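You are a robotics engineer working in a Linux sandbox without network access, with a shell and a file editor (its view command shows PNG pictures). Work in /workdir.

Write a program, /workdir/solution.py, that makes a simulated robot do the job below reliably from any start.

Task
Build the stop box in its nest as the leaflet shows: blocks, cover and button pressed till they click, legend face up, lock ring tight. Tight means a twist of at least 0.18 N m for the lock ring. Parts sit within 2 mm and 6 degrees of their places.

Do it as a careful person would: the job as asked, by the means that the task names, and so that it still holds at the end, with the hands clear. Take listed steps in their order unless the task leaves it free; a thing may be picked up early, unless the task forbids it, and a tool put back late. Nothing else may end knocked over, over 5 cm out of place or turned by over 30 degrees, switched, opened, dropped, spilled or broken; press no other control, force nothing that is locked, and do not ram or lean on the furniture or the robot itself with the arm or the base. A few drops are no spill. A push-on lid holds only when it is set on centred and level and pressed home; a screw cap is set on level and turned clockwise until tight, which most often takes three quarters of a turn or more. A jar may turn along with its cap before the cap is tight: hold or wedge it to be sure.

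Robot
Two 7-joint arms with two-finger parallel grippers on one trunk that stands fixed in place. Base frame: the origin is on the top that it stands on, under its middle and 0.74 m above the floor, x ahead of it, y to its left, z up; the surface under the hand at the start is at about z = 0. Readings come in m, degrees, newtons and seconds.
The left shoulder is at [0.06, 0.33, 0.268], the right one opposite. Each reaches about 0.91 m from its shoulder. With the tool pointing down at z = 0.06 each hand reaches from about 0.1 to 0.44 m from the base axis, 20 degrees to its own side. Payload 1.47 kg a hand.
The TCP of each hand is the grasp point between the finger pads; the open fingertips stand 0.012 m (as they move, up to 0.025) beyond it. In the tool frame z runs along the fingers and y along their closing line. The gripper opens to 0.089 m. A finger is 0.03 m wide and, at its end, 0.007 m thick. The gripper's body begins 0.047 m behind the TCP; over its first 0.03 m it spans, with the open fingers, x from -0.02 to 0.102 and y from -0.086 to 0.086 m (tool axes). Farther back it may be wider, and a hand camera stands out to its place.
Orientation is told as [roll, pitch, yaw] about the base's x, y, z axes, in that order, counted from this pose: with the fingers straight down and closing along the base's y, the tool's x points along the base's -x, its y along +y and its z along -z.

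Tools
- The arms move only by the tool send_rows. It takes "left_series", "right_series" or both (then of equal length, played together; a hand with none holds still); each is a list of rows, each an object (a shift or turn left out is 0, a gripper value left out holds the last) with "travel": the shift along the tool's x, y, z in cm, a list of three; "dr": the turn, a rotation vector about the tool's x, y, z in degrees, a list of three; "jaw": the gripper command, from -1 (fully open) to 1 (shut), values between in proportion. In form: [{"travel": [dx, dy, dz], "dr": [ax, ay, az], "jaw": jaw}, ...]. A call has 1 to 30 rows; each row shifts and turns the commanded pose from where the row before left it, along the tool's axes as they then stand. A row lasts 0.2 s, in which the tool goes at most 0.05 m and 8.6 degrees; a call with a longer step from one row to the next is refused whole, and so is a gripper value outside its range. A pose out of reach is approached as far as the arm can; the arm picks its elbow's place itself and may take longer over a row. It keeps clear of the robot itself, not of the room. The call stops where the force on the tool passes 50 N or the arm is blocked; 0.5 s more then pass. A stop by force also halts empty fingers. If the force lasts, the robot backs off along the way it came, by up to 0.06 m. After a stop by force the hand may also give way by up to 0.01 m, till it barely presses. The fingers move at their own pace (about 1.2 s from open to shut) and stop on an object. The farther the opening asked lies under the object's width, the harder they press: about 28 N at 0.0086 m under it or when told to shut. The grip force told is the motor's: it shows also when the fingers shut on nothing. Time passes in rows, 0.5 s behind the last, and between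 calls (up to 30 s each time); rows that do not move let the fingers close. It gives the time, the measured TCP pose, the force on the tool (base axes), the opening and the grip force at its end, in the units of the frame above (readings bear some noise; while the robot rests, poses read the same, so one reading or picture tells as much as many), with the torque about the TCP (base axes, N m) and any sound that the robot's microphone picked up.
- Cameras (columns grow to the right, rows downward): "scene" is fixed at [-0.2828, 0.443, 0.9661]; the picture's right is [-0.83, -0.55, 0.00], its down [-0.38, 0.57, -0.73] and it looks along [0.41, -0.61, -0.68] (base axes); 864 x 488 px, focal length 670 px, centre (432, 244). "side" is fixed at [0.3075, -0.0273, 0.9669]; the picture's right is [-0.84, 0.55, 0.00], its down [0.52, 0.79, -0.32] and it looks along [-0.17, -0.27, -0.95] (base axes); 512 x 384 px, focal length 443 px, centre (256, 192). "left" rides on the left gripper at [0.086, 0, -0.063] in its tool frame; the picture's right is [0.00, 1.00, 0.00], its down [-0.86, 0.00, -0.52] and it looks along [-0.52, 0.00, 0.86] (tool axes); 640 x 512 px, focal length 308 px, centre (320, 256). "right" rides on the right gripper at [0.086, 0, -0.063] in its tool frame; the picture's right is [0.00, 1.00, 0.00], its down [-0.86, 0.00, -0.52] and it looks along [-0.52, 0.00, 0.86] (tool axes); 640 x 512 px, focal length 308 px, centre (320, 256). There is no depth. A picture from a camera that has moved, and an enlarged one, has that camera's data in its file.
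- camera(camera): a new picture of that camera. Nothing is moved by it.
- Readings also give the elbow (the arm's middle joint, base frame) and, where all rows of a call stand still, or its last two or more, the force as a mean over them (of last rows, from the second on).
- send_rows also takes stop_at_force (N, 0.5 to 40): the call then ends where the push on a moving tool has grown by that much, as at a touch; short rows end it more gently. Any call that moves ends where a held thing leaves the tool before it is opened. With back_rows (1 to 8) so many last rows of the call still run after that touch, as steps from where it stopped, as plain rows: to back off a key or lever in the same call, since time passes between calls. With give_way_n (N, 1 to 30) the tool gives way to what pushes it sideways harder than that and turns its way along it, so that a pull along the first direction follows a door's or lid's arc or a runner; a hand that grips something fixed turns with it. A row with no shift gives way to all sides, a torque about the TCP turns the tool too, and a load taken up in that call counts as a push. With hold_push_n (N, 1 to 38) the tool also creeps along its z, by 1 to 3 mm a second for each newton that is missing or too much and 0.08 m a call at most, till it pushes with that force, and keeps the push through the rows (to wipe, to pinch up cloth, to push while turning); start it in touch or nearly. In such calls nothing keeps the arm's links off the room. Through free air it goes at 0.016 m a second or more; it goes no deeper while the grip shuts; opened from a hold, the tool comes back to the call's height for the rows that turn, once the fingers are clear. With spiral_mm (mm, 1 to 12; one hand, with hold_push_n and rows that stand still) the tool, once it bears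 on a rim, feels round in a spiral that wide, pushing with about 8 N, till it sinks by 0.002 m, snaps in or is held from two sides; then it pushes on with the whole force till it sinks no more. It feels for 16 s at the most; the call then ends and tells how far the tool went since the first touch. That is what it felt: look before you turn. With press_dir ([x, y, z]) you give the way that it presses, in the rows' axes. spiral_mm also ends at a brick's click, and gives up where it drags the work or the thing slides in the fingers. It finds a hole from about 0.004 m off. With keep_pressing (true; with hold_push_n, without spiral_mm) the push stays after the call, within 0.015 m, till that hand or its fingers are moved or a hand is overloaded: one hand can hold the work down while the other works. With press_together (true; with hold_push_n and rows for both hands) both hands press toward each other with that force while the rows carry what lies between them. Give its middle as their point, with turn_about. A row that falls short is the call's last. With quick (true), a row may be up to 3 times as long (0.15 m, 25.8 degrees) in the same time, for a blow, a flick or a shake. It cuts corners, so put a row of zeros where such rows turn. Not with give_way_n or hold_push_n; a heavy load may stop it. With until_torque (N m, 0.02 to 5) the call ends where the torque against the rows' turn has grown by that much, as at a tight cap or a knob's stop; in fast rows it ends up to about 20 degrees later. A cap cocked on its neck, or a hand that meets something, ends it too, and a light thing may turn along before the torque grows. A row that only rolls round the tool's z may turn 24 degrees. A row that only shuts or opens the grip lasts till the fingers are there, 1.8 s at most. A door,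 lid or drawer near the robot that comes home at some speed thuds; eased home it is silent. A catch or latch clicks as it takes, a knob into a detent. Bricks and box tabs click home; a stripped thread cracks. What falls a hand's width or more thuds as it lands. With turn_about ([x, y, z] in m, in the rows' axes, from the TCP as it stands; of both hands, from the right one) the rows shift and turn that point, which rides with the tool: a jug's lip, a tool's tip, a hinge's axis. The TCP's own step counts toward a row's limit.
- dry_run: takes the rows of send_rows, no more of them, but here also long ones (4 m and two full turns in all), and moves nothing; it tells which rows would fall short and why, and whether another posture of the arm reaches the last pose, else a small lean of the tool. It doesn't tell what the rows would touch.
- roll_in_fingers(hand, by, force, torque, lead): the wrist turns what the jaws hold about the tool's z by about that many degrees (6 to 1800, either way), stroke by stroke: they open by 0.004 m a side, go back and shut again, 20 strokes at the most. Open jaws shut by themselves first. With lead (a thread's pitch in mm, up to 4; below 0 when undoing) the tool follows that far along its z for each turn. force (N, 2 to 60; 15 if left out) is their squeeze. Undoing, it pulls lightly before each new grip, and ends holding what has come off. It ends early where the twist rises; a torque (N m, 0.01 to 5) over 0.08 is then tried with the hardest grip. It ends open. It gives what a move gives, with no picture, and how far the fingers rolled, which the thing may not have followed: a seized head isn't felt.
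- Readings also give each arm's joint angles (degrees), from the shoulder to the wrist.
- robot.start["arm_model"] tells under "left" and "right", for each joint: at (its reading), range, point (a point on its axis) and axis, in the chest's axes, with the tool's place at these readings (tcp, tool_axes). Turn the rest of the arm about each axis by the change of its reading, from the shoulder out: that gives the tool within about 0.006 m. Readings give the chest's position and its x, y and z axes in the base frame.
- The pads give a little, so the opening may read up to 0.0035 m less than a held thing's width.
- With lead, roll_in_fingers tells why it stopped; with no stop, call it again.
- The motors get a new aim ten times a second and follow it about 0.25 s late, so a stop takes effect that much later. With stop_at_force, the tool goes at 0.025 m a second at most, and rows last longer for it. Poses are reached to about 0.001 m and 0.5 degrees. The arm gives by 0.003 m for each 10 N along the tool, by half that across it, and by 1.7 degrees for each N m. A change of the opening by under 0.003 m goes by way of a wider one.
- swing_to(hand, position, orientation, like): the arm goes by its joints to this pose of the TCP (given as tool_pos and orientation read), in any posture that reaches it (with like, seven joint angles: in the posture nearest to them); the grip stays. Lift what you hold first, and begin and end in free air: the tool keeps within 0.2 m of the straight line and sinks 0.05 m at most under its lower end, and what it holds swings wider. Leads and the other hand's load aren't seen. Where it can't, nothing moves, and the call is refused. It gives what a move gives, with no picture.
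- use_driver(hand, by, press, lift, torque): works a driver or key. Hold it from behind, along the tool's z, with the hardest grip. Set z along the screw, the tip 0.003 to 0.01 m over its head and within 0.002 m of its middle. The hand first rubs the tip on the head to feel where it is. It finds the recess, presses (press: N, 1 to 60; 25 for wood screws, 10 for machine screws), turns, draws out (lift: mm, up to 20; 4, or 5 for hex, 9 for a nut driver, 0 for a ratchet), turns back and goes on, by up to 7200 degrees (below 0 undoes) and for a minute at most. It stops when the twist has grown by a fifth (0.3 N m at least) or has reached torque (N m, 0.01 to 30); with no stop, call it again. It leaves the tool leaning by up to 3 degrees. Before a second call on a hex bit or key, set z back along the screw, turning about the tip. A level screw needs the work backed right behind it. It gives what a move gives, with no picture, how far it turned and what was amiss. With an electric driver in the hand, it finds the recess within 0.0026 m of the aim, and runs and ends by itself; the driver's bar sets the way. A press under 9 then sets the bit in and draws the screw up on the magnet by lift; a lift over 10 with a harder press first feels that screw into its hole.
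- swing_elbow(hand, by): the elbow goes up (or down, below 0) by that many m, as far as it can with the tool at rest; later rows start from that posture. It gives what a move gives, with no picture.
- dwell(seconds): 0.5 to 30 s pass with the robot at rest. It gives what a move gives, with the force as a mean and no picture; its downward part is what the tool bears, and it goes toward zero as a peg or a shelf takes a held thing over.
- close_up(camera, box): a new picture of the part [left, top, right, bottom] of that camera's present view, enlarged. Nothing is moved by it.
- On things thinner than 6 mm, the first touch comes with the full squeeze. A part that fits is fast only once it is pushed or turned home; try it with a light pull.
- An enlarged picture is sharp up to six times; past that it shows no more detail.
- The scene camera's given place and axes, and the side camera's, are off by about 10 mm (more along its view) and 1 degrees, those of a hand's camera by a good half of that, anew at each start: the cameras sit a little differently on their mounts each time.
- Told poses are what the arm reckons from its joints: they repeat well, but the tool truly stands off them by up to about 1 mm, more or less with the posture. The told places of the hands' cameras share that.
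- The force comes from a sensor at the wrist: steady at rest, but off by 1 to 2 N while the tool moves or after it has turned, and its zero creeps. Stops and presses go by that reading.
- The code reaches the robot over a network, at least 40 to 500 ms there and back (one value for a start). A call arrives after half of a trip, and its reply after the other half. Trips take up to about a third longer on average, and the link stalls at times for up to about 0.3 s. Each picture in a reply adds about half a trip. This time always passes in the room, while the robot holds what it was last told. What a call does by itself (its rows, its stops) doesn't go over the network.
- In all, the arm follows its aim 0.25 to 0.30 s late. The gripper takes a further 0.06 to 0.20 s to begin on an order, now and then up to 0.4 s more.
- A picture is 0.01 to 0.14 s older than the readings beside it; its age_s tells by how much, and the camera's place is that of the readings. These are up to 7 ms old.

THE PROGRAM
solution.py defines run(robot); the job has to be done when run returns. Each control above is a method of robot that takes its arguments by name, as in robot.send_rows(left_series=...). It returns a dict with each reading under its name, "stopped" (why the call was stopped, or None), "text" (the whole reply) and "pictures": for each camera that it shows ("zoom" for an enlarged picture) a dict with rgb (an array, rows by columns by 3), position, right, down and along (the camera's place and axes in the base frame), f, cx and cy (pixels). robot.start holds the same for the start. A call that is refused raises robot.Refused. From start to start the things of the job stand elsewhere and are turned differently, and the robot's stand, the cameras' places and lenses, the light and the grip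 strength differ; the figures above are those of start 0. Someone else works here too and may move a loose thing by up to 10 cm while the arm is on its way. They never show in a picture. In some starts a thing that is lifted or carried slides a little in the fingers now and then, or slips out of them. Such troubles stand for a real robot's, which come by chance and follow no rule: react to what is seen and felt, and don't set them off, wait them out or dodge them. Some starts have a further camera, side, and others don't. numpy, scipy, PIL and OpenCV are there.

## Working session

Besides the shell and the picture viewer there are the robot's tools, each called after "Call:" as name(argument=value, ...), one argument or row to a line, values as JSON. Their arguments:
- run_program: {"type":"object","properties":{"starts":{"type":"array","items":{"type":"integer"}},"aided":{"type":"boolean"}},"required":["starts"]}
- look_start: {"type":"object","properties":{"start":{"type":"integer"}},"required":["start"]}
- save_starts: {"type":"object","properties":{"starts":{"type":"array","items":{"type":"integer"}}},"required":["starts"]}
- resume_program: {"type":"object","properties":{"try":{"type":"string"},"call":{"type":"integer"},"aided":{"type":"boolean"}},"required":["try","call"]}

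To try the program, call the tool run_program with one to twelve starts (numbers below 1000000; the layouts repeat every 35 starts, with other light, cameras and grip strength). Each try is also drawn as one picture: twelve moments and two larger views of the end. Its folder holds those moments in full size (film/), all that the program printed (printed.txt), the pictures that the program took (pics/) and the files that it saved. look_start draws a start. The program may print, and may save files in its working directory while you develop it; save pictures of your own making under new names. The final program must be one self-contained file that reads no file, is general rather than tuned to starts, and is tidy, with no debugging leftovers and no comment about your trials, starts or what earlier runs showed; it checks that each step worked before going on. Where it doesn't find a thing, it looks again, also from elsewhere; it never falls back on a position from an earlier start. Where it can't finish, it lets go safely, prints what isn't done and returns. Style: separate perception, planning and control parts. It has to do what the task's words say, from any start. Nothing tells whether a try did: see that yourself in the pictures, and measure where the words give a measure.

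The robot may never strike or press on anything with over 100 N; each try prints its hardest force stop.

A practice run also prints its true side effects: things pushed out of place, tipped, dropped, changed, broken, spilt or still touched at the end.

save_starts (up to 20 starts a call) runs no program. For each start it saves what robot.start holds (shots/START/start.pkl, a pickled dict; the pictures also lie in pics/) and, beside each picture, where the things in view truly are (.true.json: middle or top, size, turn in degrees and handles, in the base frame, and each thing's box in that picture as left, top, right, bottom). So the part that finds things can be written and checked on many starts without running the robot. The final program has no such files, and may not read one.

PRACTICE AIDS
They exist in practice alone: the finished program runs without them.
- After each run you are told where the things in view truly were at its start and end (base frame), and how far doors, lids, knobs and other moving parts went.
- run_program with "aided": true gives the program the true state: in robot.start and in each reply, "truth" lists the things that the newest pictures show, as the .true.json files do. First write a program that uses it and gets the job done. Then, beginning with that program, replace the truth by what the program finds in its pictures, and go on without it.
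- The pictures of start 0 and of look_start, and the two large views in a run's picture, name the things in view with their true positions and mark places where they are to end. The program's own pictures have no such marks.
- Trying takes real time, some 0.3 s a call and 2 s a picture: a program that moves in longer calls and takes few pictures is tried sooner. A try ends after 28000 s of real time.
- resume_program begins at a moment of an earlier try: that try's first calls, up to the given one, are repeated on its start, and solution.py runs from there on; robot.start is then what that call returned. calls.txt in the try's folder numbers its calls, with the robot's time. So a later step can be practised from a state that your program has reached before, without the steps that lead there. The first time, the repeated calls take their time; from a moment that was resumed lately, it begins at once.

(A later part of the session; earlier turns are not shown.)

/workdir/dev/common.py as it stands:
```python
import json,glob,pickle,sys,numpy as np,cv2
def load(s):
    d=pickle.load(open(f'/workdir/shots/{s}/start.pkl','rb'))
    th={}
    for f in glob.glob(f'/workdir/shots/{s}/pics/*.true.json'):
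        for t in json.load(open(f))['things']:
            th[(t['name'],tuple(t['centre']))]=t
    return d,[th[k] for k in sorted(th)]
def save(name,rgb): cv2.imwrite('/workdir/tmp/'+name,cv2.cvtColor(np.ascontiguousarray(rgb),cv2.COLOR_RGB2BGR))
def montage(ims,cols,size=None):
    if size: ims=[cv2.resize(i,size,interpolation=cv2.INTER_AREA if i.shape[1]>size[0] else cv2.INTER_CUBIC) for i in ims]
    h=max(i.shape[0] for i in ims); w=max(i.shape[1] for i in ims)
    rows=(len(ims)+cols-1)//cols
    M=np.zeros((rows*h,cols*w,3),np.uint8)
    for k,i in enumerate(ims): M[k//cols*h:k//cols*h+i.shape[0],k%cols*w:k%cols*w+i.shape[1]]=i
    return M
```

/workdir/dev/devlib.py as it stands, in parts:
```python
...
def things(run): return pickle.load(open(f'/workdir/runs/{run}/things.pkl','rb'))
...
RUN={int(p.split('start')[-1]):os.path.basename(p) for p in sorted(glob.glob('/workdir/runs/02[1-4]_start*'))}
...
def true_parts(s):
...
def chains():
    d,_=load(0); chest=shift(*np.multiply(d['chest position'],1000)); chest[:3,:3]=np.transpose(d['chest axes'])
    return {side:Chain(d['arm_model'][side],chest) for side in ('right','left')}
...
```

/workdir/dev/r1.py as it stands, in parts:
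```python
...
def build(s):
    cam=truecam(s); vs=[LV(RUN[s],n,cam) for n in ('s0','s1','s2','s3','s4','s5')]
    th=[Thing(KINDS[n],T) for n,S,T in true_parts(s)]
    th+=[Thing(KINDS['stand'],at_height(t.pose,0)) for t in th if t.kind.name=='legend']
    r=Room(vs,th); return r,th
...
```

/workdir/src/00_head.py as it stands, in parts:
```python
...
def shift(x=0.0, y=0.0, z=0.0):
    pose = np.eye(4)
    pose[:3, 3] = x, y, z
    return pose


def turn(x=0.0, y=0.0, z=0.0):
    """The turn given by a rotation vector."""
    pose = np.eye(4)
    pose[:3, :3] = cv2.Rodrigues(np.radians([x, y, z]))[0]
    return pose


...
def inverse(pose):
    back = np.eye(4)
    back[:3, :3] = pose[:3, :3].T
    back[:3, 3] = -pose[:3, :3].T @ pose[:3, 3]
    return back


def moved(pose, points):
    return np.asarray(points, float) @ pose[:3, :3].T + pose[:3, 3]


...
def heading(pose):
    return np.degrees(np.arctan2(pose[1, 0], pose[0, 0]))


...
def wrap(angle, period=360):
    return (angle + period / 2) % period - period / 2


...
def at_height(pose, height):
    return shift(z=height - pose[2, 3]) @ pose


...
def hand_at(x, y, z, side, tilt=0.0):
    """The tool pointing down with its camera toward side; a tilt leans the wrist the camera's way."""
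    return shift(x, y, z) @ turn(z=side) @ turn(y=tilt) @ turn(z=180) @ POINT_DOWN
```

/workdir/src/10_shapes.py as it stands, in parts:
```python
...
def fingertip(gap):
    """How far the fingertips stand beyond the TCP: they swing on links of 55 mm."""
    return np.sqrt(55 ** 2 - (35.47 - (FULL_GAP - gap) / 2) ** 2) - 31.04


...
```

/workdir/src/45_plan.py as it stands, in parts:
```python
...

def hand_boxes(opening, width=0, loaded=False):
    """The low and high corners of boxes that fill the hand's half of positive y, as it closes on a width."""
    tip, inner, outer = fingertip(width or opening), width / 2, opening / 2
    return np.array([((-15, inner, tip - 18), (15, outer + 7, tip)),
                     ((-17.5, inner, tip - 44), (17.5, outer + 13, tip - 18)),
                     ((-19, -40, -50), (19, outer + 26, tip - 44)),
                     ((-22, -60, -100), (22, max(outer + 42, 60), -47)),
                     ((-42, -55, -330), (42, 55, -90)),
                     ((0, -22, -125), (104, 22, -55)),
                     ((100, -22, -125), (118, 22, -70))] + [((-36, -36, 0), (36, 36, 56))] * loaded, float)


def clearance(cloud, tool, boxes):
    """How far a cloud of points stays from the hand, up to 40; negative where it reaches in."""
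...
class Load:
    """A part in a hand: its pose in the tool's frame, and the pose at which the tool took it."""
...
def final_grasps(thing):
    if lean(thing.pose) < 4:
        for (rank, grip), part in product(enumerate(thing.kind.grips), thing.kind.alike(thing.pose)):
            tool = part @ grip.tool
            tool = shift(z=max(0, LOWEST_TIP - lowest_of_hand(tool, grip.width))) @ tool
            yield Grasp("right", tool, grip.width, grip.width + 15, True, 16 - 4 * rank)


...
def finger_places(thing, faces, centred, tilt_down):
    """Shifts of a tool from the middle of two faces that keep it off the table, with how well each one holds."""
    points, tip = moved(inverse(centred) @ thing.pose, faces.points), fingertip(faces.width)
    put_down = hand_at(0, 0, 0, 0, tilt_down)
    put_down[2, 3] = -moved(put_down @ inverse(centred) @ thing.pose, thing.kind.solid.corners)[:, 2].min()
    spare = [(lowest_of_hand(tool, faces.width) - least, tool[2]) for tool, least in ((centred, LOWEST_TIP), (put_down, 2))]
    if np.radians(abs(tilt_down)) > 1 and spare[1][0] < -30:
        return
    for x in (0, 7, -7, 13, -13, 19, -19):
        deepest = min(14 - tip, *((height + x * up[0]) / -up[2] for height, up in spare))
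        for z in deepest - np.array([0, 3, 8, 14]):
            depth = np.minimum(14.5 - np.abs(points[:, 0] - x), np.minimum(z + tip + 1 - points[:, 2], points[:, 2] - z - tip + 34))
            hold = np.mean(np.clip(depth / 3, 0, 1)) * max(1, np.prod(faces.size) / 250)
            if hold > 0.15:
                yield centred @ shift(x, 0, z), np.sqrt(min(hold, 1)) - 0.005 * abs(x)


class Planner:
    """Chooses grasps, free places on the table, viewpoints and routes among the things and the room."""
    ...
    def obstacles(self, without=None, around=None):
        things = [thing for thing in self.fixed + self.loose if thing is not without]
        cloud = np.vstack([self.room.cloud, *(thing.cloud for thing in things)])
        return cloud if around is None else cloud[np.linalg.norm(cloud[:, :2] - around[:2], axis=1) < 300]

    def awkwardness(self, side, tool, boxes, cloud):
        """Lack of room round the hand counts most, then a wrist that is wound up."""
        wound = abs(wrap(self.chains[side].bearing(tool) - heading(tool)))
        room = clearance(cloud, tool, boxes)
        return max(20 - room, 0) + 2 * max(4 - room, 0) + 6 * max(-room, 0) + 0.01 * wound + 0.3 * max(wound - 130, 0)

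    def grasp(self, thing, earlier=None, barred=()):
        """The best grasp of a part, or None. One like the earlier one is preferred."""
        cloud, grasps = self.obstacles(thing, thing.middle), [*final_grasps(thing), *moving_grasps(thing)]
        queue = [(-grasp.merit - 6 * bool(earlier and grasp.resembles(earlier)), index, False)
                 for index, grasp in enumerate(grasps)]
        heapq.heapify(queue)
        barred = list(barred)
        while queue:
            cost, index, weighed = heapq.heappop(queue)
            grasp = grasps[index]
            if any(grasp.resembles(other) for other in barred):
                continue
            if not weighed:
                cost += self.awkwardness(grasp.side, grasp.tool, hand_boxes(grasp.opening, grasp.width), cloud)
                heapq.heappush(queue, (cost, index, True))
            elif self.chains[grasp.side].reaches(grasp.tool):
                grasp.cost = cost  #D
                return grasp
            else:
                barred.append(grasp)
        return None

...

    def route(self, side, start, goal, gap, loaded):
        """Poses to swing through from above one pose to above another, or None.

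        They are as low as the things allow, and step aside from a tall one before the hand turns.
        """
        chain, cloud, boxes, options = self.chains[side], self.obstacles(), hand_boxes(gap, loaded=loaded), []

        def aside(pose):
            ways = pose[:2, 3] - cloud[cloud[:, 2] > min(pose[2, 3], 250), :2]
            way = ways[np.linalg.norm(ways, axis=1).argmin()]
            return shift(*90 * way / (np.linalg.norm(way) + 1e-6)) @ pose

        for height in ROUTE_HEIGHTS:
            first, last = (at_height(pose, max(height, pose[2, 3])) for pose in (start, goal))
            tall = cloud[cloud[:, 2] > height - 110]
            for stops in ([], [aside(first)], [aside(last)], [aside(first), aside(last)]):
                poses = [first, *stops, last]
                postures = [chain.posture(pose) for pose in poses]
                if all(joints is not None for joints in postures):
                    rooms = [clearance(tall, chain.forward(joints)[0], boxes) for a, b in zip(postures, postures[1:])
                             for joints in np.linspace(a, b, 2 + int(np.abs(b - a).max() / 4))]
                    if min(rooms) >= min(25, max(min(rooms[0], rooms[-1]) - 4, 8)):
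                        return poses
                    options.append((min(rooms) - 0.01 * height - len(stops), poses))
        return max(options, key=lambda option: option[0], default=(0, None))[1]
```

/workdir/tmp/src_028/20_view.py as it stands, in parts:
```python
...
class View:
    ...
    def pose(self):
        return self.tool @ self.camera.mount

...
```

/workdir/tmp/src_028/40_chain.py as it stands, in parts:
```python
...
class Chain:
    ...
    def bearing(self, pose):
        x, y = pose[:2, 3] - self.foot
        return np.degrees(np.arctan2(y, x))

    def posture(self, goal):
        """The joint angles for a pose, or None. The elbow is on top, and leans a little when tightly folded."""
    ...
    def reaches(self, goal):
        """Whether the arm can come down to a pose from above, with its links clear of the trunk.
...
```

View /workdir/start0/pics/000_scene.png

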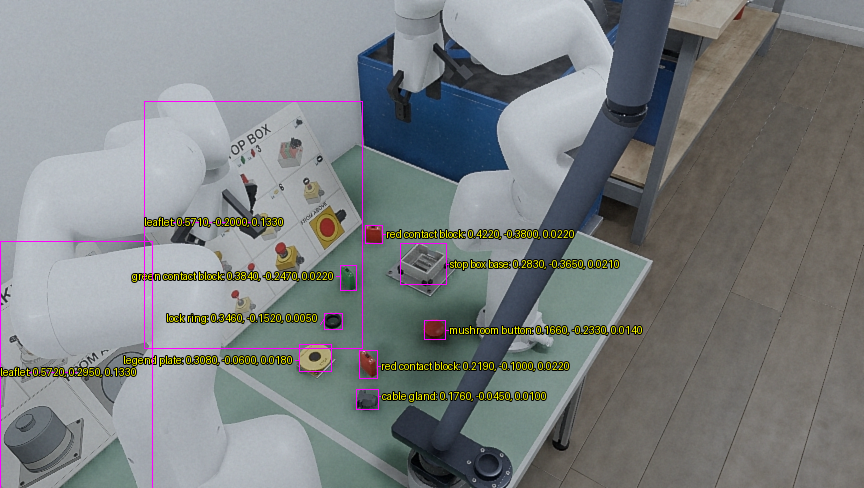

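```bash
cd /workdir/dev && cat p1.py; cat > /tmp/q.py <<'E'
from devlib import *
ch=chains()['right']; print(ch.limits, ch.foot)
for s in range(35):
    P={n:T for n,S,T in true_parts(s)}
    b=P['nest']; print(s,b[:2,3].round(),round(heading(b)),'bearing',round(ch.bearing(b)),'wound',round(wrap(ch.bearing(b)-heading(b))),'legend',P['legend'][:2,3].round(),round(wrap(heading(P['legend'])-heading(b))), [n for n,S,T in true_parts(s)].count('red block'))
print(things(RUN[0])[0])
E
cp /tmp/q.py q.py; python3 q.py; grep -h "calibrate" ../runs/028_start*/log.txt | cut -c1-70
```

```text
from devlib import *
from multiprocessing import Pool
from r1 import build
import time
ORDER=['red block','green block','red block','gland','cover','legend','ring','button']
def rt(r): return 'X' if r is None else '%d%s'%(r[0][2,3],'+'*(len(r)-2))
def one(s):
    r,th=build(s); P=Planner(chains()); P.room=r
    P.fixed=[t for t in th if t.kind.name in('nest','stand')]; P.loose=[t for t in th if t not in P.fixed]
    N=P.fixed[0].pose; out=[]; t0=time.time(); here=hand_at(*N[:2,3],130,90)
    for n in ORDER:
        t=[x for x in P.loose if x.kind.name==n][0]
        for k in range(3):
            g=P.grasp(t)
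            if g is None: out.append(n+':NONE'); break
            c=clearance(P.obstacles(t),g.tool,hand_boxes(g.opening,g.width)); tilt=180-lean(g.tool)
            h=rt(P.route(g.side,here if g.side=='right' else PARKING['left'],g.above(55),g.opening,False))
            tag='%s(%d,%d) c%d h%s'%(n[:3],*t.pose[:2,3],c,h)
            if g.final:
                h2=rt(P.route('right',g.above(55),hand_at(*N[:2,3],130,90),g.width,True))
                if c<5 or h[0]>'2' or h2[0]>'2' or k>1: out.append(tag+'/%s'%h2)
                break
            P.loose.remove(t); L=Load(t.kind,inverse(g.tool)@t.pose,g); tool=P.free_place(g.side,L,t.pose)
            out.append(tag+'/%s %s t%d w%d'%(rt(P.route(g.side,g.above(55),shift(z=30)@tool,g.width,True)),g.side[0].upper(),round(tilt),g.width))
            t=Thing(t.kind,tool@L.held); P.loose.append(t)
        P.loose.remove(t)
    return s,out,time.time()-t0
if __name__=='__main__':
    for s,out,t in Pool(2).map(one,[int(a) for a in sys.argv[1:]],1): print(s,'%.0fs'%t,' | '.join(out))
[[-172.  172.]
 [-113.  115.]
 [-172.  172.]
 [   0.  178.]
 [-172.  172.]
 [ -92.  175.]
 [-172.  172.]] [  59.9 -329.9]
0 [ 283. -365.] -90 bearing -9 wound 81 legend [308. -60.] 0 2
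1 [ 333. -365.] -90 bearing -7 wound 83 legend [358. -60.] 0 2
2 [ 333. -365.] -90 bearing -7 wound 83 legend [358. -60.] 0 2
3 [ 283. -115.] -90 bearing 44 wound 134 legend [308. 190.] 0 2
4 [ 333. -365.] -90 bearing -7 wound 83 legend [358. -60.] 0 2
5 [ 233. -365.] -90 bearing -11 wound 79 legend [258. -60.] 0 2
6 [ 333. -365.] -90 bearing -7 wound 83 legend [358. -60.] 0 2
7 [ 333. -365.] -90 bearing -7 wound 83 legend [358. -60.] 0 2
8 [ 333. -365.] -90 bearing -7 wound 83 legend [358. -60.] 0 2
9 [ 333. -365.] -90 bearing -7 wound 83 legend [358. -60.] 0 2
10 [ 283. -115.] -90 bearing 44 wound 134 legend [308. 190.] 0 2
11 [ 333. -365.] -90 bearing -7 wound 83 legend [358. -60.] 0 2
12 [ 333. -365.] -90 bearing -7 wound 83 legend [358. -60.] 0 2
13 [ 333. -365.] -90 bearing -7 wound 83 legend [358. -60.] 0 2
14 [ 233. -165.] -90 bearing 44 wound 134 legend [258. 140.] 0 2
15 [ 283. -115.] -90 bearing 44 wound 134 legend [308. 190.] 0 2
16 [ 283. -115.] -90 bearing 44 wound 134 legend [308. 190.] 0 2
17 [ 333. -365.] -90 bearing -7 wound 83 legend [358. -60.] 0 2
18 [ 333. -365.] -90 bearing -7 wound 83 legend [358. -60.] 0 2
19 [ 333. -365.] -90 bearing -7 wound 83 legend [358. -60.] 0 2
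20 [ 333. -365.] -90 bearing -7 wound 83 legend [358. -60.] 0 2
21 [ 333. -365.] -90 bearing -7 wound 83 legend [358. -60.] 0 2
22 [ 333. -365.] -90 bearing -7 wound 83 legend [358. -60.] 0 2
23 [ 333. -365.] -90 bearing -7 wound 83 legend [358. -60.] 0 2
24 [ 333. -365.] -90 bearing -7 wound 83 legend [358. -60.] 0 2
25 [ 333. -365.] -90 bearing -7 wound 83 legend [358. -60.] 0 2
26 [ 333. -365.] -90 bearing -7 wound 83 legend [358. -60.] 0 2
27 [ 233. -165.] -90 bearing 44 wound 134 legend [258. 140.] 0 2
28 [ 333. -365.] -90 bearing -7 wound 83 legend [358. -60.] 0 2
29 [ 333. -365.] -90 bearing -7 wound 83 legend [358. -60.] 0 2
30 [ 233. -365.] -90 bearing -11 wound 79 legend [258. -60.] 0 2
31 [ 233. -165.] -90 bearing 44 wound 134 legend [258. 140.] 0 2
32 [ 333. -365.] -90 bearing -7 wound 83 legend [358. -60.] 0 2
33 [ 333. -365.] -90 bearing -7 wound 83 legend [358. -60.] 0 2
34 [ 333. -365.] -90 bearing -7 wound 83 legend [358. -60.] 0 2
{'name': 'cable gland', 'centre': [0.176, -0.045, 0.01], 'size': [0.034, 0.026, 0.021], 'yaw': -157.0, 'tilt': 0, 'foot_top_z': [0.0, 0.021]}
calibrate 0.9210526315789473 [ 283.83 -366.01    0.    -90.11] (array(
calibrate 0.8543932144410613 [ 283.78 -366.02    0.    -90.09] (array(
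calibrate 0.875 [ 333.57 -365.33    0.    -90.03] (array([ -1.42,   3.
calibrate 0.8141175511091779 [ 333.52 -364.69    0.    -90.16] (array(
calibrate 0.9572368421052632 [ 283.26 -115.18    0.    -90.01] (array(
calibrate 0.862938596491228 [ 283.29 -114.46    0.    -89.98] (array([
calibrate 0.8092105263157895 [ 332.24 -365.41    0.    -90.  ] (array(
calibrate 0.7787154874892148 [ 332.26 -365.51    0.    -90.02] (array(
calibrate 0.8651315789473684 [ 282.93 -115.88    0.    -90.04] (array(
calibrate 0.8484803175293605 [ 283.04 -115.57    0.    -90.07] (array(
calibrate 0.9539473684210527 [ 333.47 -364.97    0.    -89.98] (array(
calibrate 0.8517833840800348 [ 333.4  -364.9     0.    -89.94] (array(
calibrate 0.8980263157894737 [ 233.27 -364.66    0.    -89.89] (array(
calibrate 0.7679824561403509 [ 233.1  -364.48    0.    -89.79] (array(
calibrate 0.9638157894736843 [ 332.67 -365.16    0.    -89.96] (array(
calibrate 0.8306600695954763 [ 332.63 -365.1     0.    -89.88] (array(
calibrate 0.8453947368421053 [ 331.64 -365.61    0.    -90.09] (array(
calibrate 0.7576754385964912 [ 331.81 -365.17    0.    -90.12] (array(
calibrate 0.875 [ 333.05 -364.94    0.    -89.98] (array([ 4.09, -0.64
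calibrate 0.9086622807017544 [ 333.03 -364.76    0.    -89.81] (array(
```

```bash
cd /workdir && grep -n -A14 "SLIPPED" runs/028_start6/log.txt | cut -c1-220 | head -40; grep -n -B8 "SLIPPED" runs/028_start6/log.txt runs/028_start2/log.txt runs/02[67]_start9/log.txt | cut -c1-250
```

```text
61:SLIPPED red block
62-    86.1 r send_ 3 [ 332.9 -356.7  150.2  -89.9] F [ 0.   0.  -0.1] tz -0.01 gap 0.0 20.2 J [-35   1 161  83]
63-    88.3 r send_ 1 [ 332.7 -356.6  150.2  -89.9] F [ 0.2  0.1 -0.1] tz 0.01 gap 88.5 0.2 J [-35   1 161  83]
64-    91.1 r swing 0 [ 299.7 -399.9  380.    -9.9] F [ 1.3  0.6 -0.3] tz -0.04 gap 88.5 0.0 J [-54   0 136  -7]
65-view 12
66-    93.5 r swing 0 [ 360.1 -229.7  380.7   -0.2] F [1.7 0.2 0.1] tz -0.02 gap 88.5 0.0 J [-30   0 120  19]
67-view 13
68-    96.7 r swing 0 [ 379.9 -480.3  380.2  -25. ] F [1.  0.5 0.1] tz -0.06 gap 88.5 0.0 J [-39   0 132   0]
69-view 14
70-    98.7 r swing 0 [ 340.1 -519.9  380.1  -20. ] F [1.5 0.4 0.7] tz -0.01 gap 88.5 0.2 J [-26   1 117 -15]
71-view 15
72-    101.1 r swing 0 [ 199.9 -519.4  379.9  -60.2] F [ 0.5  0.2 -0.4] tz -0.03 gap 88.5 0.1 J [-63   0 142   9]
73-view 16
74-    105.4 r swing 0 [ 250.1 -149.8  380.4   45. ] F [ 1.   0.5 -0.6] tz 0.01 gap 88.5 0.0 J [-58   1 140  -3]
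75-view 17
runs/028_start6/log.txt-53-    77.2 r send_ 1 [ 332.3 -355.9  127.2  -89.9] F [ 0.1  0.3 -0.3] tz 0.0 gap 34.0 27.9 J [-32   1 163  84]
runs/028_start6/log.txt-54-    78.8 r send_ 4 [ 332.5 -356.   112.7  -89.9] F [ 0.2  0.2 -0.1] tz 0.01 gap 34.0 27.9 J [-29   1 165  84]
runs/028_start6/log.txt-55-view 11
runs/028_start6/log.txt-56-fit red block [-0.36 -0.    0.28  0.03  0.48 -0.03] 0.81
runs/028_start6/log.txt-57-fit rim [ 0.41  0.11  0.    0.    0.   -0.12] 1.0
runs/028_start6/log.txt-58-truth red block err [0.31 0.22 0.  ] yaw 0.1 tilt 0 lean 0.6 [0.058, 0.102]
runs/028_start6/log.txt-59-    80.4 r send_ 1 [ 332.5 -357.   112.5  -89.9] F [ 0.1  0.  -0.2] tz 0.0 gap 34.0 27.6 J [-29   0 165  83]
runs/028_start6/log.txt-60-    84.6 r send_ 25 [ 332.9 -356.6   80.8  -89.9] F [0. 0. 0.] tz 0.0 gap 0.0 20.4 J [-23   0 167  83] stopped in row 18 (right hand): the held thing left the tool; the commanded pose is now the measured one
runs/028_start6/log.txt:61:SLIPPED red block
--
runs/028_start2/log.txt-141-view 20
runs/028_start2/log.txt-142-settle gland 0.91 [1. 0.]
runs/028_start2/log.txt-143-fit gland [-0.01  0.02  0.    0.    0.   -0.1 ] 0.84
runs/028_start2/log.txt-144-truth gland err [-0.29  0.35  0.3 ] yaw 0.3 tilt 0 lean 0.0 [0.0, 0.021]
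runs/028_start2/log.txt-145-    170.0 r send_ 1 [ 324.7 -230.8   82.8   -3.5] F [ 0.2  0.5 -0.1] tz 0.01 gap 38.1 0.1 J [-22   1 165  24]
runs/028_start2/log.txt-146-    173.2 r send_ 12 [ 324.9 -231.    27.5   -3.5] F [0.  0.1 0.4] tz 0.02 gap 38.1 0.0 J [ -8   1 167  24]
runs/028_start2/log.txt-147-    174.8 r send_ 1 [ 324.9 -231.    27.6   -3.5] F [0.3 0.  0.6] tz 0.01 gap 22.8 27.8 J [ -8   1 167  24]
runs/028_start2/log.txt-148-    176.4 r send_ 4 [ 324.5 -231.    82.7   -3.5] F [-0.1  0.2  0.2] tz 0.01 gap 0.0 8.2 J [-22   1 165  24]
runs/028_start2/log.txt:149:SLIPPED gland
--
runs/027_start9/log.txt-75-fit green block [ 0.42 -0.26  0.   -0.    0.   -1.21] 1.0
runs/027_start9/log.txt-76-truth green block err [-0.03 -0.31  0.  ] yaw -0.2 tilt 0 lean 0.0 [0.0, 0.044]
runs/027_start9/log.txt-77-    101.3 r send_ 1 [ 431.3 -175.2  109.8 -172.3] F [-0.2  0.2  0.1] tz 0.09 gap 48.0 0.1 J [  -2   -2  141 -165]
runs/027_start9/log.txt-78-    104.6 r send_ 12 [ 431.3 -175.6   54.4 -172.3] F [0.1 0.3 0. ] tz 0.0 gap 48.0 0.0 J [   6   -2  143 -165]
runs/027_start9/log.txt-79-    106.2 r send_ 1 [ 431.4 -175.6   54.6 -172.3] F [ 0.  -0.1  0.4] tz 0.0 gap 33.9 28.2 J [   6   -2  143 -165]
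runs/027_start9/log.txt-80-    107.9 r send_ 4 [ 430.9 -175.1  109.4 -172.3] F [ 0.2  0.2 -0.4] tz -0.01 gap 33.9 28.4 J [  -2   -2  141 -165]
runs/027_start9/log.txt-81-    109.2 r send_ 2 [ 430.7 -175.1  150.6 -172.2] F [ 0.3  0.1 -0.6] tz 0.01 gap 33.9 27.9 J [  -7   -1  138 -165]
runs/027_start9/log.txt-82-    112.1 r swing 0 [ 414.7 -243.7  157.   108.4] F [0.2 0.1 0.3] tz -0.06 gap 0.0 22.0 J [-15   0 145 -95] heard: thud stopped (right hand): the held thing left the tool; the commanded pose is now the measured one
runs/027_start9/log.txt:83:SLIPPED green block
```

```bash
cd /workdir && python3 - <<'E'
import re
p='src/45_plan.py'; s=open(p).read()
s=s.replace('''def hand_boxes(opening, width=0, loaded=False):
    """The low and high corners of boxes that fill the hand's half of positive y, as it closes on a width."""
    tip, inner, outer = fingertip(width or opening), width / 2, opening / 2
''','''def hand_boxes(opening, width=0, load=None):
    """The low and high corners of boxes that fill the hand's half of positive y, as it closes on a width."""
    tip, inner, outer = fingertip(width or opening), width / 2, opening / 2
    held = [moved(load.held, load.kind.solid.corners)] if load else []
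''')
s=s.replace('''((100, -22, -125), (118, 22, -70))] + [((-36, -36, 0), (36, 36, 56))] * loaded, float)''','''((100, -22, -125), (118, 22, -70))] + [(part.min(0), part.max(0)) for part in held], float)''')
s=s.replace('''    if np.radians(abs(tilt_down)) > 1 and spare[1][0] < -30:
        return
''','')
s=s.replace('''def route(self, side, start, goal, gap, loaded):''','''def route(self, side, start, goal, gap, load):''')
s=s.replace('hand_boxes(gap, loaded=loaded)','hand_boxes(gap, load=load)')
s=s.replace('max(min(rooms[0], rooms[-1]) - 4, 8)','max(min(rooms[0], rooms[-1]) - 4, 2)')
s=s.replace('''    def awkwardness(self, side, tool, boxes, cloud):
        """Lack of room round the hand counts most, then a wrist that is wound up."""
        wound = abs(wrap(self.chains[side].bearing(tool) - heading(tool)))
        room = clearance(cloud, tool, boxes)
        return max(20 - room, 0) + 2 * max(4 - room, 0) + 6 * max(-room, 0) + 0.01 * wound + 0.3 * max(wound - 130, 0)

    def grasp(self, thing, earlier=None, barred=()):
        """The best grasp of a part, or None. One like the earlier one is preferred."""
''','''    def winding(self, side, tool):
        wound = abs(wrap(self.chains[side].bearing(tool) - heading(tool)))
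        return 0.01 * wound + 0.3 * max(wound - 130, 0)

    def awkwardness(self, side, tool, boxes, cloud):
        """Lack of room round the hand counts most, then a wrist that is wound up."""
        room = clearance(cloud, tool, boxes)
        return max(20 - room, 0) + 2 * max(4 - room, 0) + 6 * max(-room, 0) + self.winding(side, tool)

    def grasp(self, thing, goal=None, earlier=None, barred=()):
        """The best grasp of a part, or None. One like the earlier one is preferred.

        goal is the pose that the part has to take, if it may not be turned otherwise.
        """
''')
s=s.replace('''            if not weighed:
                cost += self.awkwardness(grasp.side, grasp.tool, hand_boxes(grasp.opening, grasp.width), cloud)
                heapq.heappush(queue, (cost, index, True))
            elif self.chains[grasp.side].reaches(grasp.tool):
''','''            ends = [goal @ inverse(thing.pose) @ grasp.tool] if grasp.final and goal is not None else []
            if not weighed:
                cost += self.awkwardness(grasp.side, grasp.tool, hand_boxes(grasp.opening, grasp.width), cloud)
                heapq.heappush(queue, (cost + sum(self.winding(grasp.side, end) for end in ends), index, True))
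            elif all(self.chains[grasp.side].reaches(tool) for tool in (grasp.tool, *ends)):
''')
open(p,'w').write(s)
p='dev/p1.py'; s=open(p).read()
s=s.replace("g.opening,False))","g.opening,None))").replace("hand_at(*N[:2,3],130,90),g.width,True))","hand_at(*N[:2,3],130,-90),g.width,Load(t.kind,inverse(g.tool)@t.pose,g)))").replace("g.width,True))","g.width,L))").replace("here=hand_at(*N[:2,3],130,90)","here=hand_at(*N[:2,3],130,-90)")
s=s.replace("g=P.grasp(t)","g=P.grasp(t,shift(*N[:2,3],62)@turn(z=-90) if n in('legend','gland') else None)")
open(p,'w').write(s)
E
cd dev && OMP_NUM_THREADS=1 python3 p1.py $(seq 0 34)
```

```text
0 4s red(422,-380) c21 h150/150+ R t0 w12 | but(166,-233) c40 h150/150 R t15 w39
1 7s gre(203,-336) c37 h150/150 R t15 w34 | gla(403,-206) c2 h150+/150+ | cov(512,-597) c9 h260+/400 R t45 w68
2 4s but(489,-424) c24 h150/150+ R t15 w39
3 3s red(416,-138) c22 h150/150+ R t28 w12
4 3s red(212,-321) c21 h150/150 R t15 w34 | gre(418,-182) c35 h150/150+ R t0 w12 | gla(464,-306) c27 h150+/200 R t45 w33
5 6s gla(147,-169) c30 h150/150 R t15 w33 | gla(277,70) c40 h260/150 R t0 w33 | gla(277,70) c40 h260/150 R t0 w33 | leg(258,-60) c10 h150/150 R t0 w58 | leg(288,-176) c40 h150/150 R t0 w58 | leg(288,-176) c40 h150/150 R t0 w58 | but(194,-246) c27 h150/150 R t15 w39
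6 3s gre(187,-250) c21 h150/150 R t15 w12 | but(203,-612) c19 h150/150 R t15 w39
7 3s but(231,-373) c21 h150/150 R t15 w39
8 3s red(199,-244) c34 h150/150 R t15 w12 | gla(208,-440) c23 h150/150 R t15 w33
9 2s 
10 3s gre(416,-178) c4 h150/150 | but(137,-207) c38 h150/150 R t15 w39
11 3s red(236,-253) c38 h150/150 R t0 w12 | red(164,-340) c17 h150/150 R t28 w34
12 4s red(217,-388) c24 h150/150 R t15 w12 | rin(128,-477) c34 h150/150 R t15 w32
13 3s red(171,-247) c29 h150/150 R t15 w34 | cov(216,-340) c26 h150/150 R t15 w68
14 3s gre(83,-172) c35 h150/150 R t15 w34 | cov(188,-303) c36 h150/150+ R t15 w68
15 2s gla(308,-207) c22 h150/150 R t0 w26
16 6s cov(252,-291) c23 h150/150 R t0 w68 | but(62,-200) c20 h150/150 R t28 w39
17 3s red(225,-389) c27 h150/150 R t15 w34 | cov(182,-293) c40 h150/150 R t15 w68
18 6s red(477,-145) c2 h150+/150+ | gre(516,23) c31 h330/330+ | red(197,-240) c39 h150/150 R t15 w12 | gla(193,-296) c21 h150/150 R t28 w33 | rin(206,-371) c21 h150/150 R t15 w32
19 5s red(172,-370) c28 h150/150 R t30 w12 | but(238,-627) c20 h150/150 R t15 w39
20 4s red(233,-324) c29 h150/150 R t15 w12 | gre(202,-228) c40 h150/150 R t15 w34 | red(433,-251) c20 h150+/150 R t0 w12 | gla(182,-366) c24 h150/150 R t28 w26
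21 2s red(210,-404) c40 h150/150 R t15 w12
22 4s red(169,-454) c40 h150/150 R t15 w12 | gla(224,-376) c18 h150/150 R t15 w33
23 6s red(381,-468) c25 h150/150+ R t15 w12
24 3s but(212,-249) c40 h150/150 R t15 w39
25 3s cov(212,-294) c32 h150/150 R t15 w68
26 2s gla(218,-398) c30 h150/150 R t15 w33
27 6s gre(103,5) c2 h150/150 | red(-19,169) c40 h150/150 R t45 w34 | cov(84,-166) c29 h150/150 R t15 w68
28 4s red(187,-281) c20 h150/150 R t28 w34 | gre(454,-228) c25 h150+/150+ R t0 w12 | red(164,-213) c40 h150/150 R t15 w34 | gla(240,-305) c19 h150/150 R t15 w33
29 2s cov(240,-252) c24 h150/150 R t15 w68
30 6s red(76,-161) c37 h150/200 R t15 w12 | gla(280,-199) c40 h150/150 R t0 w33 | gla(264,-182) c40 h150/150 R t0 w33 | gla(264,-166) c40 h150/150 R t0 w33 | leg(258,-60) c10 h150/150 R t0 w58 | leg(272,-176) c40 h150/150 R t0 w58 | leg(272,-176) c40 h150/150 R t0 w58 | but(164,-247) c26 h150/150 R t15 w39
31 6s gre(54,136) c40 h150/150 R t15 w12 | cov(96,-211) c20 h150/150 R t15 w68 | but(187,-354) c25 h150/330 R t28 w39
32 3s gla(189,-295) c33 h150/150 R t15 w33
33 4s gre(123,-239) c30 h150/150 R t28 w12 | gla(469,-434) c21 h150/150 R t45 w33 | rin(196,-293) c40 h150/150 R t15 w32
34 3s gre(183,-335) c22 h150/150 R t15 w12 | red(471,-183) c17 h150+/150+ R t28 w12 | but(412,-398) c4 h150/150
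```

```bash
cd /workdir && python3 - <<'E'
p='src/45_plan.py'; s=open(p).read()
s=s.replace('''            ends = [goal @ inverse(thing.pose) @ grasp.tool] if grasp.final and goal is not None else []
            if not weighed:
                cost += self.awkwardness(grasp.side, grasp.tool, hand_boxes(grasp.opening, grasp.width), cloud)
                heapq.heappush(queue, (cost + sum(self.winding(grasp.side, end) for end in ends), index, True))
            elif all(self.chains[grasp.side].reaches(tool) for tool in (grasp.tool, *ends)):
''','''            if not weighed:
                cost += self.awkwardness(grasp.side, grasp.tool, hand_boxes(grasp.opening, grasp.width), cloud)
                if grasp.final and goal is not None:
                    cost += self.winding(grasp.side, goal @ inverse(thing.pose) @ grasp.tool)
                heapq.heappush(queue, (cost, index, True))
            elif self.chains[grasp.side].reaches(grasp.tool):
''')
open(p,'w').write(s)
E
cd dev && cat > p3.py <<'E'
from p1 import *
s=1
r,th=build(s); P=Planner(chains()); P.room=r
P.fixed=[t for t in th if t.kind.name in('nest','stand')]; P.loose=[t for t in th if t not in P.fixed]
t=[t for t in P.loose if t.kind.name=='cover'][0]; print(t.pose[:3,3],heading(t.pose))
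cloud=P.obstacles(t,t.middle)
for g in final_grasps(t): print(heading(g.tool),clearance(cloud,g.tool,hand_boxes(g.opening,g.width)),P.winding('right',g.tool),P.chains['right'].reaches(g.tool),P.chains['right'].posture(g.tool),P.chains['right'].posture(at_height(g.tool,150)))
E
python3 p3.py; OMP_NUM_THREADS=1 python3 r1.py 1 18 31; grep GRASP ../runs/028_start1/log.txt
```

```text
[ 512. -597.    0.] 149.0
149.0 -25.35693817109211 16.66810429136363 False None None
-121.0 -35.6199043647556 0.9042547002785927 True [-30.58  27.16   0.   115.68   0.    37.15  90.42] [-30.58  15.15  -0.   111.17   0.    53.67  90.43]
-31.000000000000032 -25.35693817109211 0.004254700278592907 True [-30.57  27.16   0.   115.68   0.    37.15   0.44] [-30.57  15.15   0.   111.17   0.    53.67   0.44]
58.99999999999997 -35.6199043647556 0.8957452997214073 True [-30.57  27.14  -0.   115.71   0.    37.14 -89.56] [-30.57  15.13   0.   111.2    0.    53.67 -89.56]
[45066, 43933, 48032]
GRASP red block right [ 289.27 -218.75    0.     51.  ] tilt 0 34 True
GRASP green block right [ 203.34 -334.63    0.     27.  ] tilt 15 34 False
GRASP green block right [ 288. -224.    0.   20.] tilt 0 34 True
GRASP red block right [160.35  26.31   0.    72.  ] tilt 0 34 True
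GRASP gland right [ 393.97 -192.49    0.    -60.  ] tilt 15 33.4 False
GRASP gland right [ 403.94 -207.85    0.    141.42] tilt 0 23.1 True
GRASP gland right [ 336. -208.    0.   60.] tilt 0 23.1 True
GRASP cover right [ 499.62 -588.37    0.     87.  ] tilt 0 68 True
GRASP cover right [ 511.54 -597.26    0.    148.55] tilt 30 68 False
GRASP cover right [ 432. -544.    0.  -20.] tilt 0 68 True
GRASP legend right [359.61 -59.8   16.     0.  ] tilt 0 58 True
GRASP ring right [ 380.66 -465.03    0.      0.  ] tilt 0 32.8 True
GRASP button right [ 315.66 -475.2     0.      0.  ] tilt 0 39.2 True
```

View /workdir/tmp/o.png

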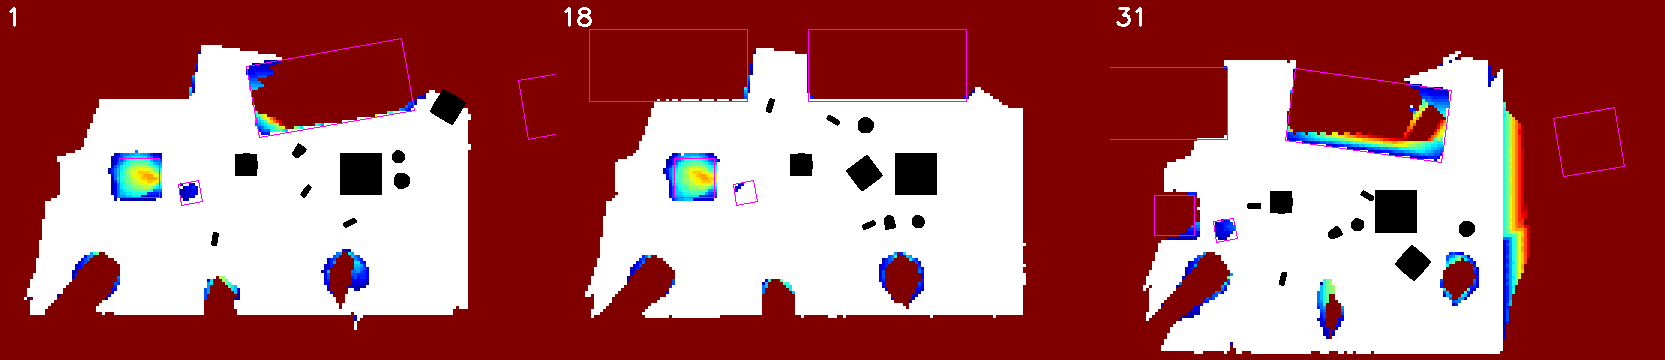

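```bash
cd /workdir && cat dev/ins.py; cd dev; python3 ins.py 028; cd ..; grep -c "NOT SEATED" runs/028_start*/log.txt; grep -B2 "NOT SEATED" runs/028_start*/log.txt | grep -v truth | cut -c1-150 | head -50
```

```text
import sys,re,glob,numpy as np
np.set_printoptions(precision=2,suppress=True)
out={}
for d in sorted(sum((glob.glob(f'/workdir/runs/{r}_start*') for r in sys.argv[1:]),[])):
    L=open(d+'/log.txt').read().split('\n'); box=-90; fit=None; cur=None
    for i,l in enumerate(L):
        if l.startswith('STEP'): name=l[5:]
        m=re.match(r'\s+[\d.]+ r \w+ \d+ \[\s*(\S+)\s+(\S+)\s+(\S+)\s+(\S+?)\s*\]',l)
        if m: hd=float(m[4])
        if l.startswith('fit '+name if 'name' in dir() else 'zz') and L[i+1].startswith(('fit rim','fit cover')):
            fit=[float(x) for x in re.search(r'\[(.*)\]',l)[1].split()]; cur=[d.split('/')[-1],fit,[]]; out.setdefault(name.split()[-1],[]).append(cur)
        if l.startswith('insert'):
            o=[float(x) for x in re.findall(r'-?\d+\.?\d*(?:e-?\d+)?',l.replace('float64',''))]
            a=np.radians(box-hd); cur[2].append((np.cos(a)*o[0]-np.sin(a)*o[1],np.sin(a)*o[0]+np.cos(a)*o[1],o[2])); cur.append(hd)
for n,cs in out.items():
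    print(n)
    for c in cs:
        if not c[2]: continue
        lim={'block':3,'gland':4,'cover':3.5,'legend':5,'ring':1.5,'button':3}[n]
        w=next((k for k,t in enumerate(c[2]) if t[2]<lim),None)
        print('  ',c[0].replace('start','s'),'fit x %.1f y %.1f z %.1f p %.1f'%(c[1][0],c[1][1],c[1][2],c[1][4]),'hd %d'%c[3],'win',w,None if w is None else np.array(c[2][w]))
block
   028_s0 fit x -0.3 y -0.4 z -0.5 p 0.5 hd -90 win 0 [0.  0.  0.4]
   028_s0 fit x 0.1 y -0.3 z -0.7 p 0.3 hd -90 win 0 [0.  0.  0.9]
   028_s0 fit x 0.9 y -0.3 z -1.1 p -0.2 hd -89 win 0 [0.  0.  1.5]
   028_s1 fit x -0.0 y -0.2 z 1.2 p 0.3 hd -90 win 0 [0.  0.  1.2]
   028_s1 fit x -0.2 y -0.1 z -0.5 p 0.5 hd -90 win 0 [0.  0.  1.4]
   028_s1 fit x 0.2 y -0.2 z -1.4 p 0.1 hd -90 win 0 [0.  0.  1.4]
   028_s10 fit x -0.8 y 0.1 z -0.4 p 0.3 hd -89 win 0 [0. 0. 1.]
   028_s2 fit x -0.1 y -0.3 z -0.1 p 0.4 hd -89 win 0 [0.  0.  0.6]
   028_s2 fit x 0.2 y -0.3 z -0.6 p 0.1 hd -89 win 0 [0.  0.  0.8]
   028_s2 fit x 0.4 y -0.2 z -0.9 p -0.2 hd -89 win 0 [0.  0.  1.1]
   028_s4 fit x -0.1 y -0.4 z 0.4 p 0.3 hd -89 win 0 [0.  0.  0.6]
   028_s4 fit x 0.7 y -0.4 z -0.5 p 0.1 hd -89 win 0 [0.  0.  1.1]
   028_s4 fit x 0.9 y -0.5 z -0.7 p -0.0 hd -90 win 0 [0.  0.  0.9]
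   028_s5 fit x -1.4 y -0.3 z -0.0 p 0.3 hd -90 win 0 [0.  0.  0.7]
   028_s5 fit x -0.6 y -0.2 z -0.1 p 0.5 hd -90 win 0 [0.  0.  0.6]
   028_s5 fit x 0.1 y -0.3 z -0.5 p 0.2 hd -89 win 0 [0.  0.  0.7]
   028_s7 fit x 0.2 y -0.2 z -0.4 p 0.5 hd -90 win 0 [0. 0. 1.]
   028_s7 fit x 1.0 y -0.3 z -0.6 p 0.3 hd -90 win 2 [-0.8 -0.   1. ]
   028_s7 fit x -0.1 y -0.2 z -0.6 p -0.1 hd -90 win 0 [0.  0.  1.5]
   028_s8 fit x -0.0 y 0.4 z -0.1 p -0.0 hd -90 win 0 [0.  0.  1.2]
   028_s8 fit x 0.2 y 0.4 z -0.5 p 0.1 hd -89 win 0 [0.  0.  1.2]
   028_s8 fit x 0.7 y 0.3 z -1.2 p -0.4 hd -90 win 0 [0.  0.  1.2]
gland
   028_s0 fit x 0.1 y -0.2 z -0.6 p 0.2 hd 90 win 0 [ 0.  -0.   1.2]
   028_s1 fit x 2.2 y -0.1 z -1.9 p -0.7 hd -90 win 7 [1.2 0.  2.9]
   028_s1 fit x 2.1 y -0.1 z -2.2 p -0.6 hd -89 win 13 [ 1.8 -0.   2.7]
   028_s2 fit x 2.7 y -0.1 z -4.5 p -1.0 hd -89 win None None
   028_s2 fit x 1.9 y -0.1 z -1.4 p -1.1 hd -89 win 0 [0.  0.  2.4]
   028_s4 fit x 1.8 y -0.4 z -1.2 p -0.6 hd -90 win 0 [0.  0.  2.1]
   028_s5 fit x 0.6 y -0.1 z -0.5 p -0.7 hd -89 win 0 [0.  0.  1.5]
   028_s7 fit x 1.4 y -0.1 z -1.6 p -0.5 hd -90 win 1 [0.6 0.  2.6]
   028_s7 fit x 1.9 y -0.1 z -1.7 p -0.6 hd -90 win 0 [0.  0.  2.3]
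   028_s8 fit x 2.0 y 0.4 z -1.3 p -1.2 hd -89 win 1 [ 0.6 -0.   2.1]
cover
   028_s0 fit x 0.0 y -0.3 z -1.4 p 0.6 hd 0 win 6 [-0.69 -0.4   2.2 ]
   028_s1 fit x 0.3 y -0.1 z -2.0 p -0.1 hd 0 win 0 [0.  0.  3.3]
   028_s2 fit x 0.9 y -0.2 z 2.0 p -0.7 hd 0 win 0 [0.  0.  1.8]
   028_s4 fit x 0.9 y -0.4 z -0.8 p 0.2 hd 0 win 0 [0.  0.  1.6]
   028_s5 fit x -0.1 y -0.1 z -0.8 p 0.6 hd 0 win 0 [ 0.  -0.   1.4]
   028_s7 fit x 0.6 y -0.3 z -1.7 p 0.1 hd 0 win 0 [0.  0.  3.1]
   028_s8 fit x 1.8 y 0.3 z -1.7 p -0.5 hd 0 win 0 [ 0.  -0.   2.1]
legend
   028_s0 fit x 0.4 y -0.2 z -0.5 p -0.4 hd 90 win 4 [0.4  0.69 4.2 ]
   028_s1 fit x 0.2 y -0.2 z -0.9 p -0.6 hd 0 win 0 [0.  0.  4.5]
   028_s2 fit x -0.4 y -0.3 z 0.3 p -0.7 hd 0 win 0 [0.  0.  3.1]
   028_s4 fit x -0.3 y -0.4 z 0.2 p -0.6 hd 0 win 0 [0.  0.  3.4]
   028_s5 fit x -0.2 y -0.1 z 0.1 p -0.4 hd 90 win 0 [-0.   0.   3.6]
   028_s7 fit x -0.6 y -0.3 z -0.2 p -0.8 hd 0 win 2 [0.01 0.8  3.3 ]
   028_s8 fit x -0.6 y 0.3 z -0.2 p -0.8 hd 0 win 0 [ 0.  -0.   3.8]
ring
   028_s0 fit x -0.6 y -0.2 z -0.4 p 0.7 hd -15 win 0 [0.  0.  0.5]
   028_s1 fit x 0.1 y -0.1 z -0.5 p 0.6 hd 0 win 0 [0.  0.  0.8]
   028_s2 fit x -0.5 y -0.2 z -0.1 p 0.4 hd 0 win 0 [ 0. -0. -0.]
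   028_s4 fit x -1.0 y -0.3 z 0.4 p 0.3 hd 0 win 0 [ 0.   0.  -0.1]
   028_s5 fit x 0.1 y -0.2 z 0.7 p 0.4 hd -14 win 0 [ 0.   0.  -0.1]
   028_s7 fit x -0.5 y -0.2 z -0.8 p 0.2 hd 0 win 0 [ 0. -0. -0.]
   028_s8 fit x 0.6 y 0.3 z -0.5 p 0.2 hd -14 win 0 [0.  0.  0.4]
button
   028_s0 fit x 0.0 y -0.2 z -0.9 p -0.0 hd -15 win 4 [-0.68  0.18  0.  ]
   028_s1 fit x 0.5 y -0.1 z -2.0 p 0.1 hd 0 win 2 [-0.01  0.7   0.5 ]
   028_s2 fit x 0.5 y -0.2 z -1.3 p 0.1 hd 0 win 4 [-0.61  0.34  0.1 ]
   028_s4 fit x 0.0 y -0.3 z -0.4 p -0.0 hd 0 win 6 [-0.6  -0.36 -0.1 ]
   028_s5 fit x -0.8 y -0.2 z -0.2 p 0.4 hd -15 win 2 [-0.18  0.68 -0.4 ]
   028_s7 fit x 0.5 y -0.3 z -1.8 p -0.0 hd 0 win 1 [ 0.01 -0.7  -0.2 ]
   028_s8 fit x 1.3 y 0.3 z -1.4 p 0.0 hd -15 win 0 [ 0.   0.  -0.4]
runs/028_start0/log.txt:1
runs/028_start1/log.txt:3
runs/028_start10/log.txt:0
runs/028_start2/log.txt:2
runs/028_start3/log.txt:0
runs/028_start4/log.txt:1
runs/028_start5/log.txt:1
runs/028_start6/log.txt:0
runs/028_start7/log.txt:1
runs/028_start8/log.txt:2
runs/028_start0/log.txt-fit button [ 0.53 -0.24  2.72 -0.    0.    0.  ] 0.98
runs/028_start0/log.txt:NOT SEATED button
--
runs/028_start1/log.txt-fit green block [ 0.04 -0.91  1.81 -0.   -0.    0.21] 0.59
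runs/028_start1/log.txt:NOT SEATED green block
--
runs/028_start1/log.txt-fit gland [-0.14 -0.93  2.75  0.    0.    0.06] 0.85
runs/028_start1/log.txt:NOT SEATED gland
--
runs/028_start1/log.txt-fit button [ 1.19  0.16  3.32  0.   -0.    0.  ] 0.99
runs/028_start1/log.txt:NOT SEATED button
--
runs/028_start2/log.txt-fit gland [ 0.24 -0.17  1.98  0.    0.   -0.05] 0.85
runs/028_start2/log.txt:NOT SEATED gland
--
runs/028_start2/log.txt-fit button [ 0.4  -0.24  2.71 -0.    0.   -0.  ] 0.99
runs/028_start2/log.txt:NOT SEATED button
--
runs/028_start4/log.txt-fit button [ 0.35 -0.27  2.26 -0.    0.    0.  ] 0.99
runs/028_start4/log.txt:NOT SEATED button
--
runs/028_start5/log.txt-fit button [ 0.16 -0.5   2.84  0.    0.    0.  ] 0.98
runs/028_start5/log.txt:NOT SEATED button
--
runs/028_start7/log.txt-fit button [-0.   -0.46  2.57 -0.    0.   -0.  ] 0.98
runs/028_start7/log.txt:NOT SEATED button
--
runs/028_start8/log.txt-fit gland [ 0.42 -0.84  2.12  0.   -0.   -0.13] 0.83
runs/028_start8/log.txt:NOT SEATED gland
--
runs/028_start8/log.txt-fit button [ 0.55  0.08  3.    0.   -0.   -0.  ] 0.98
runs/028_start8/log.txt:NOT SEATED button
```

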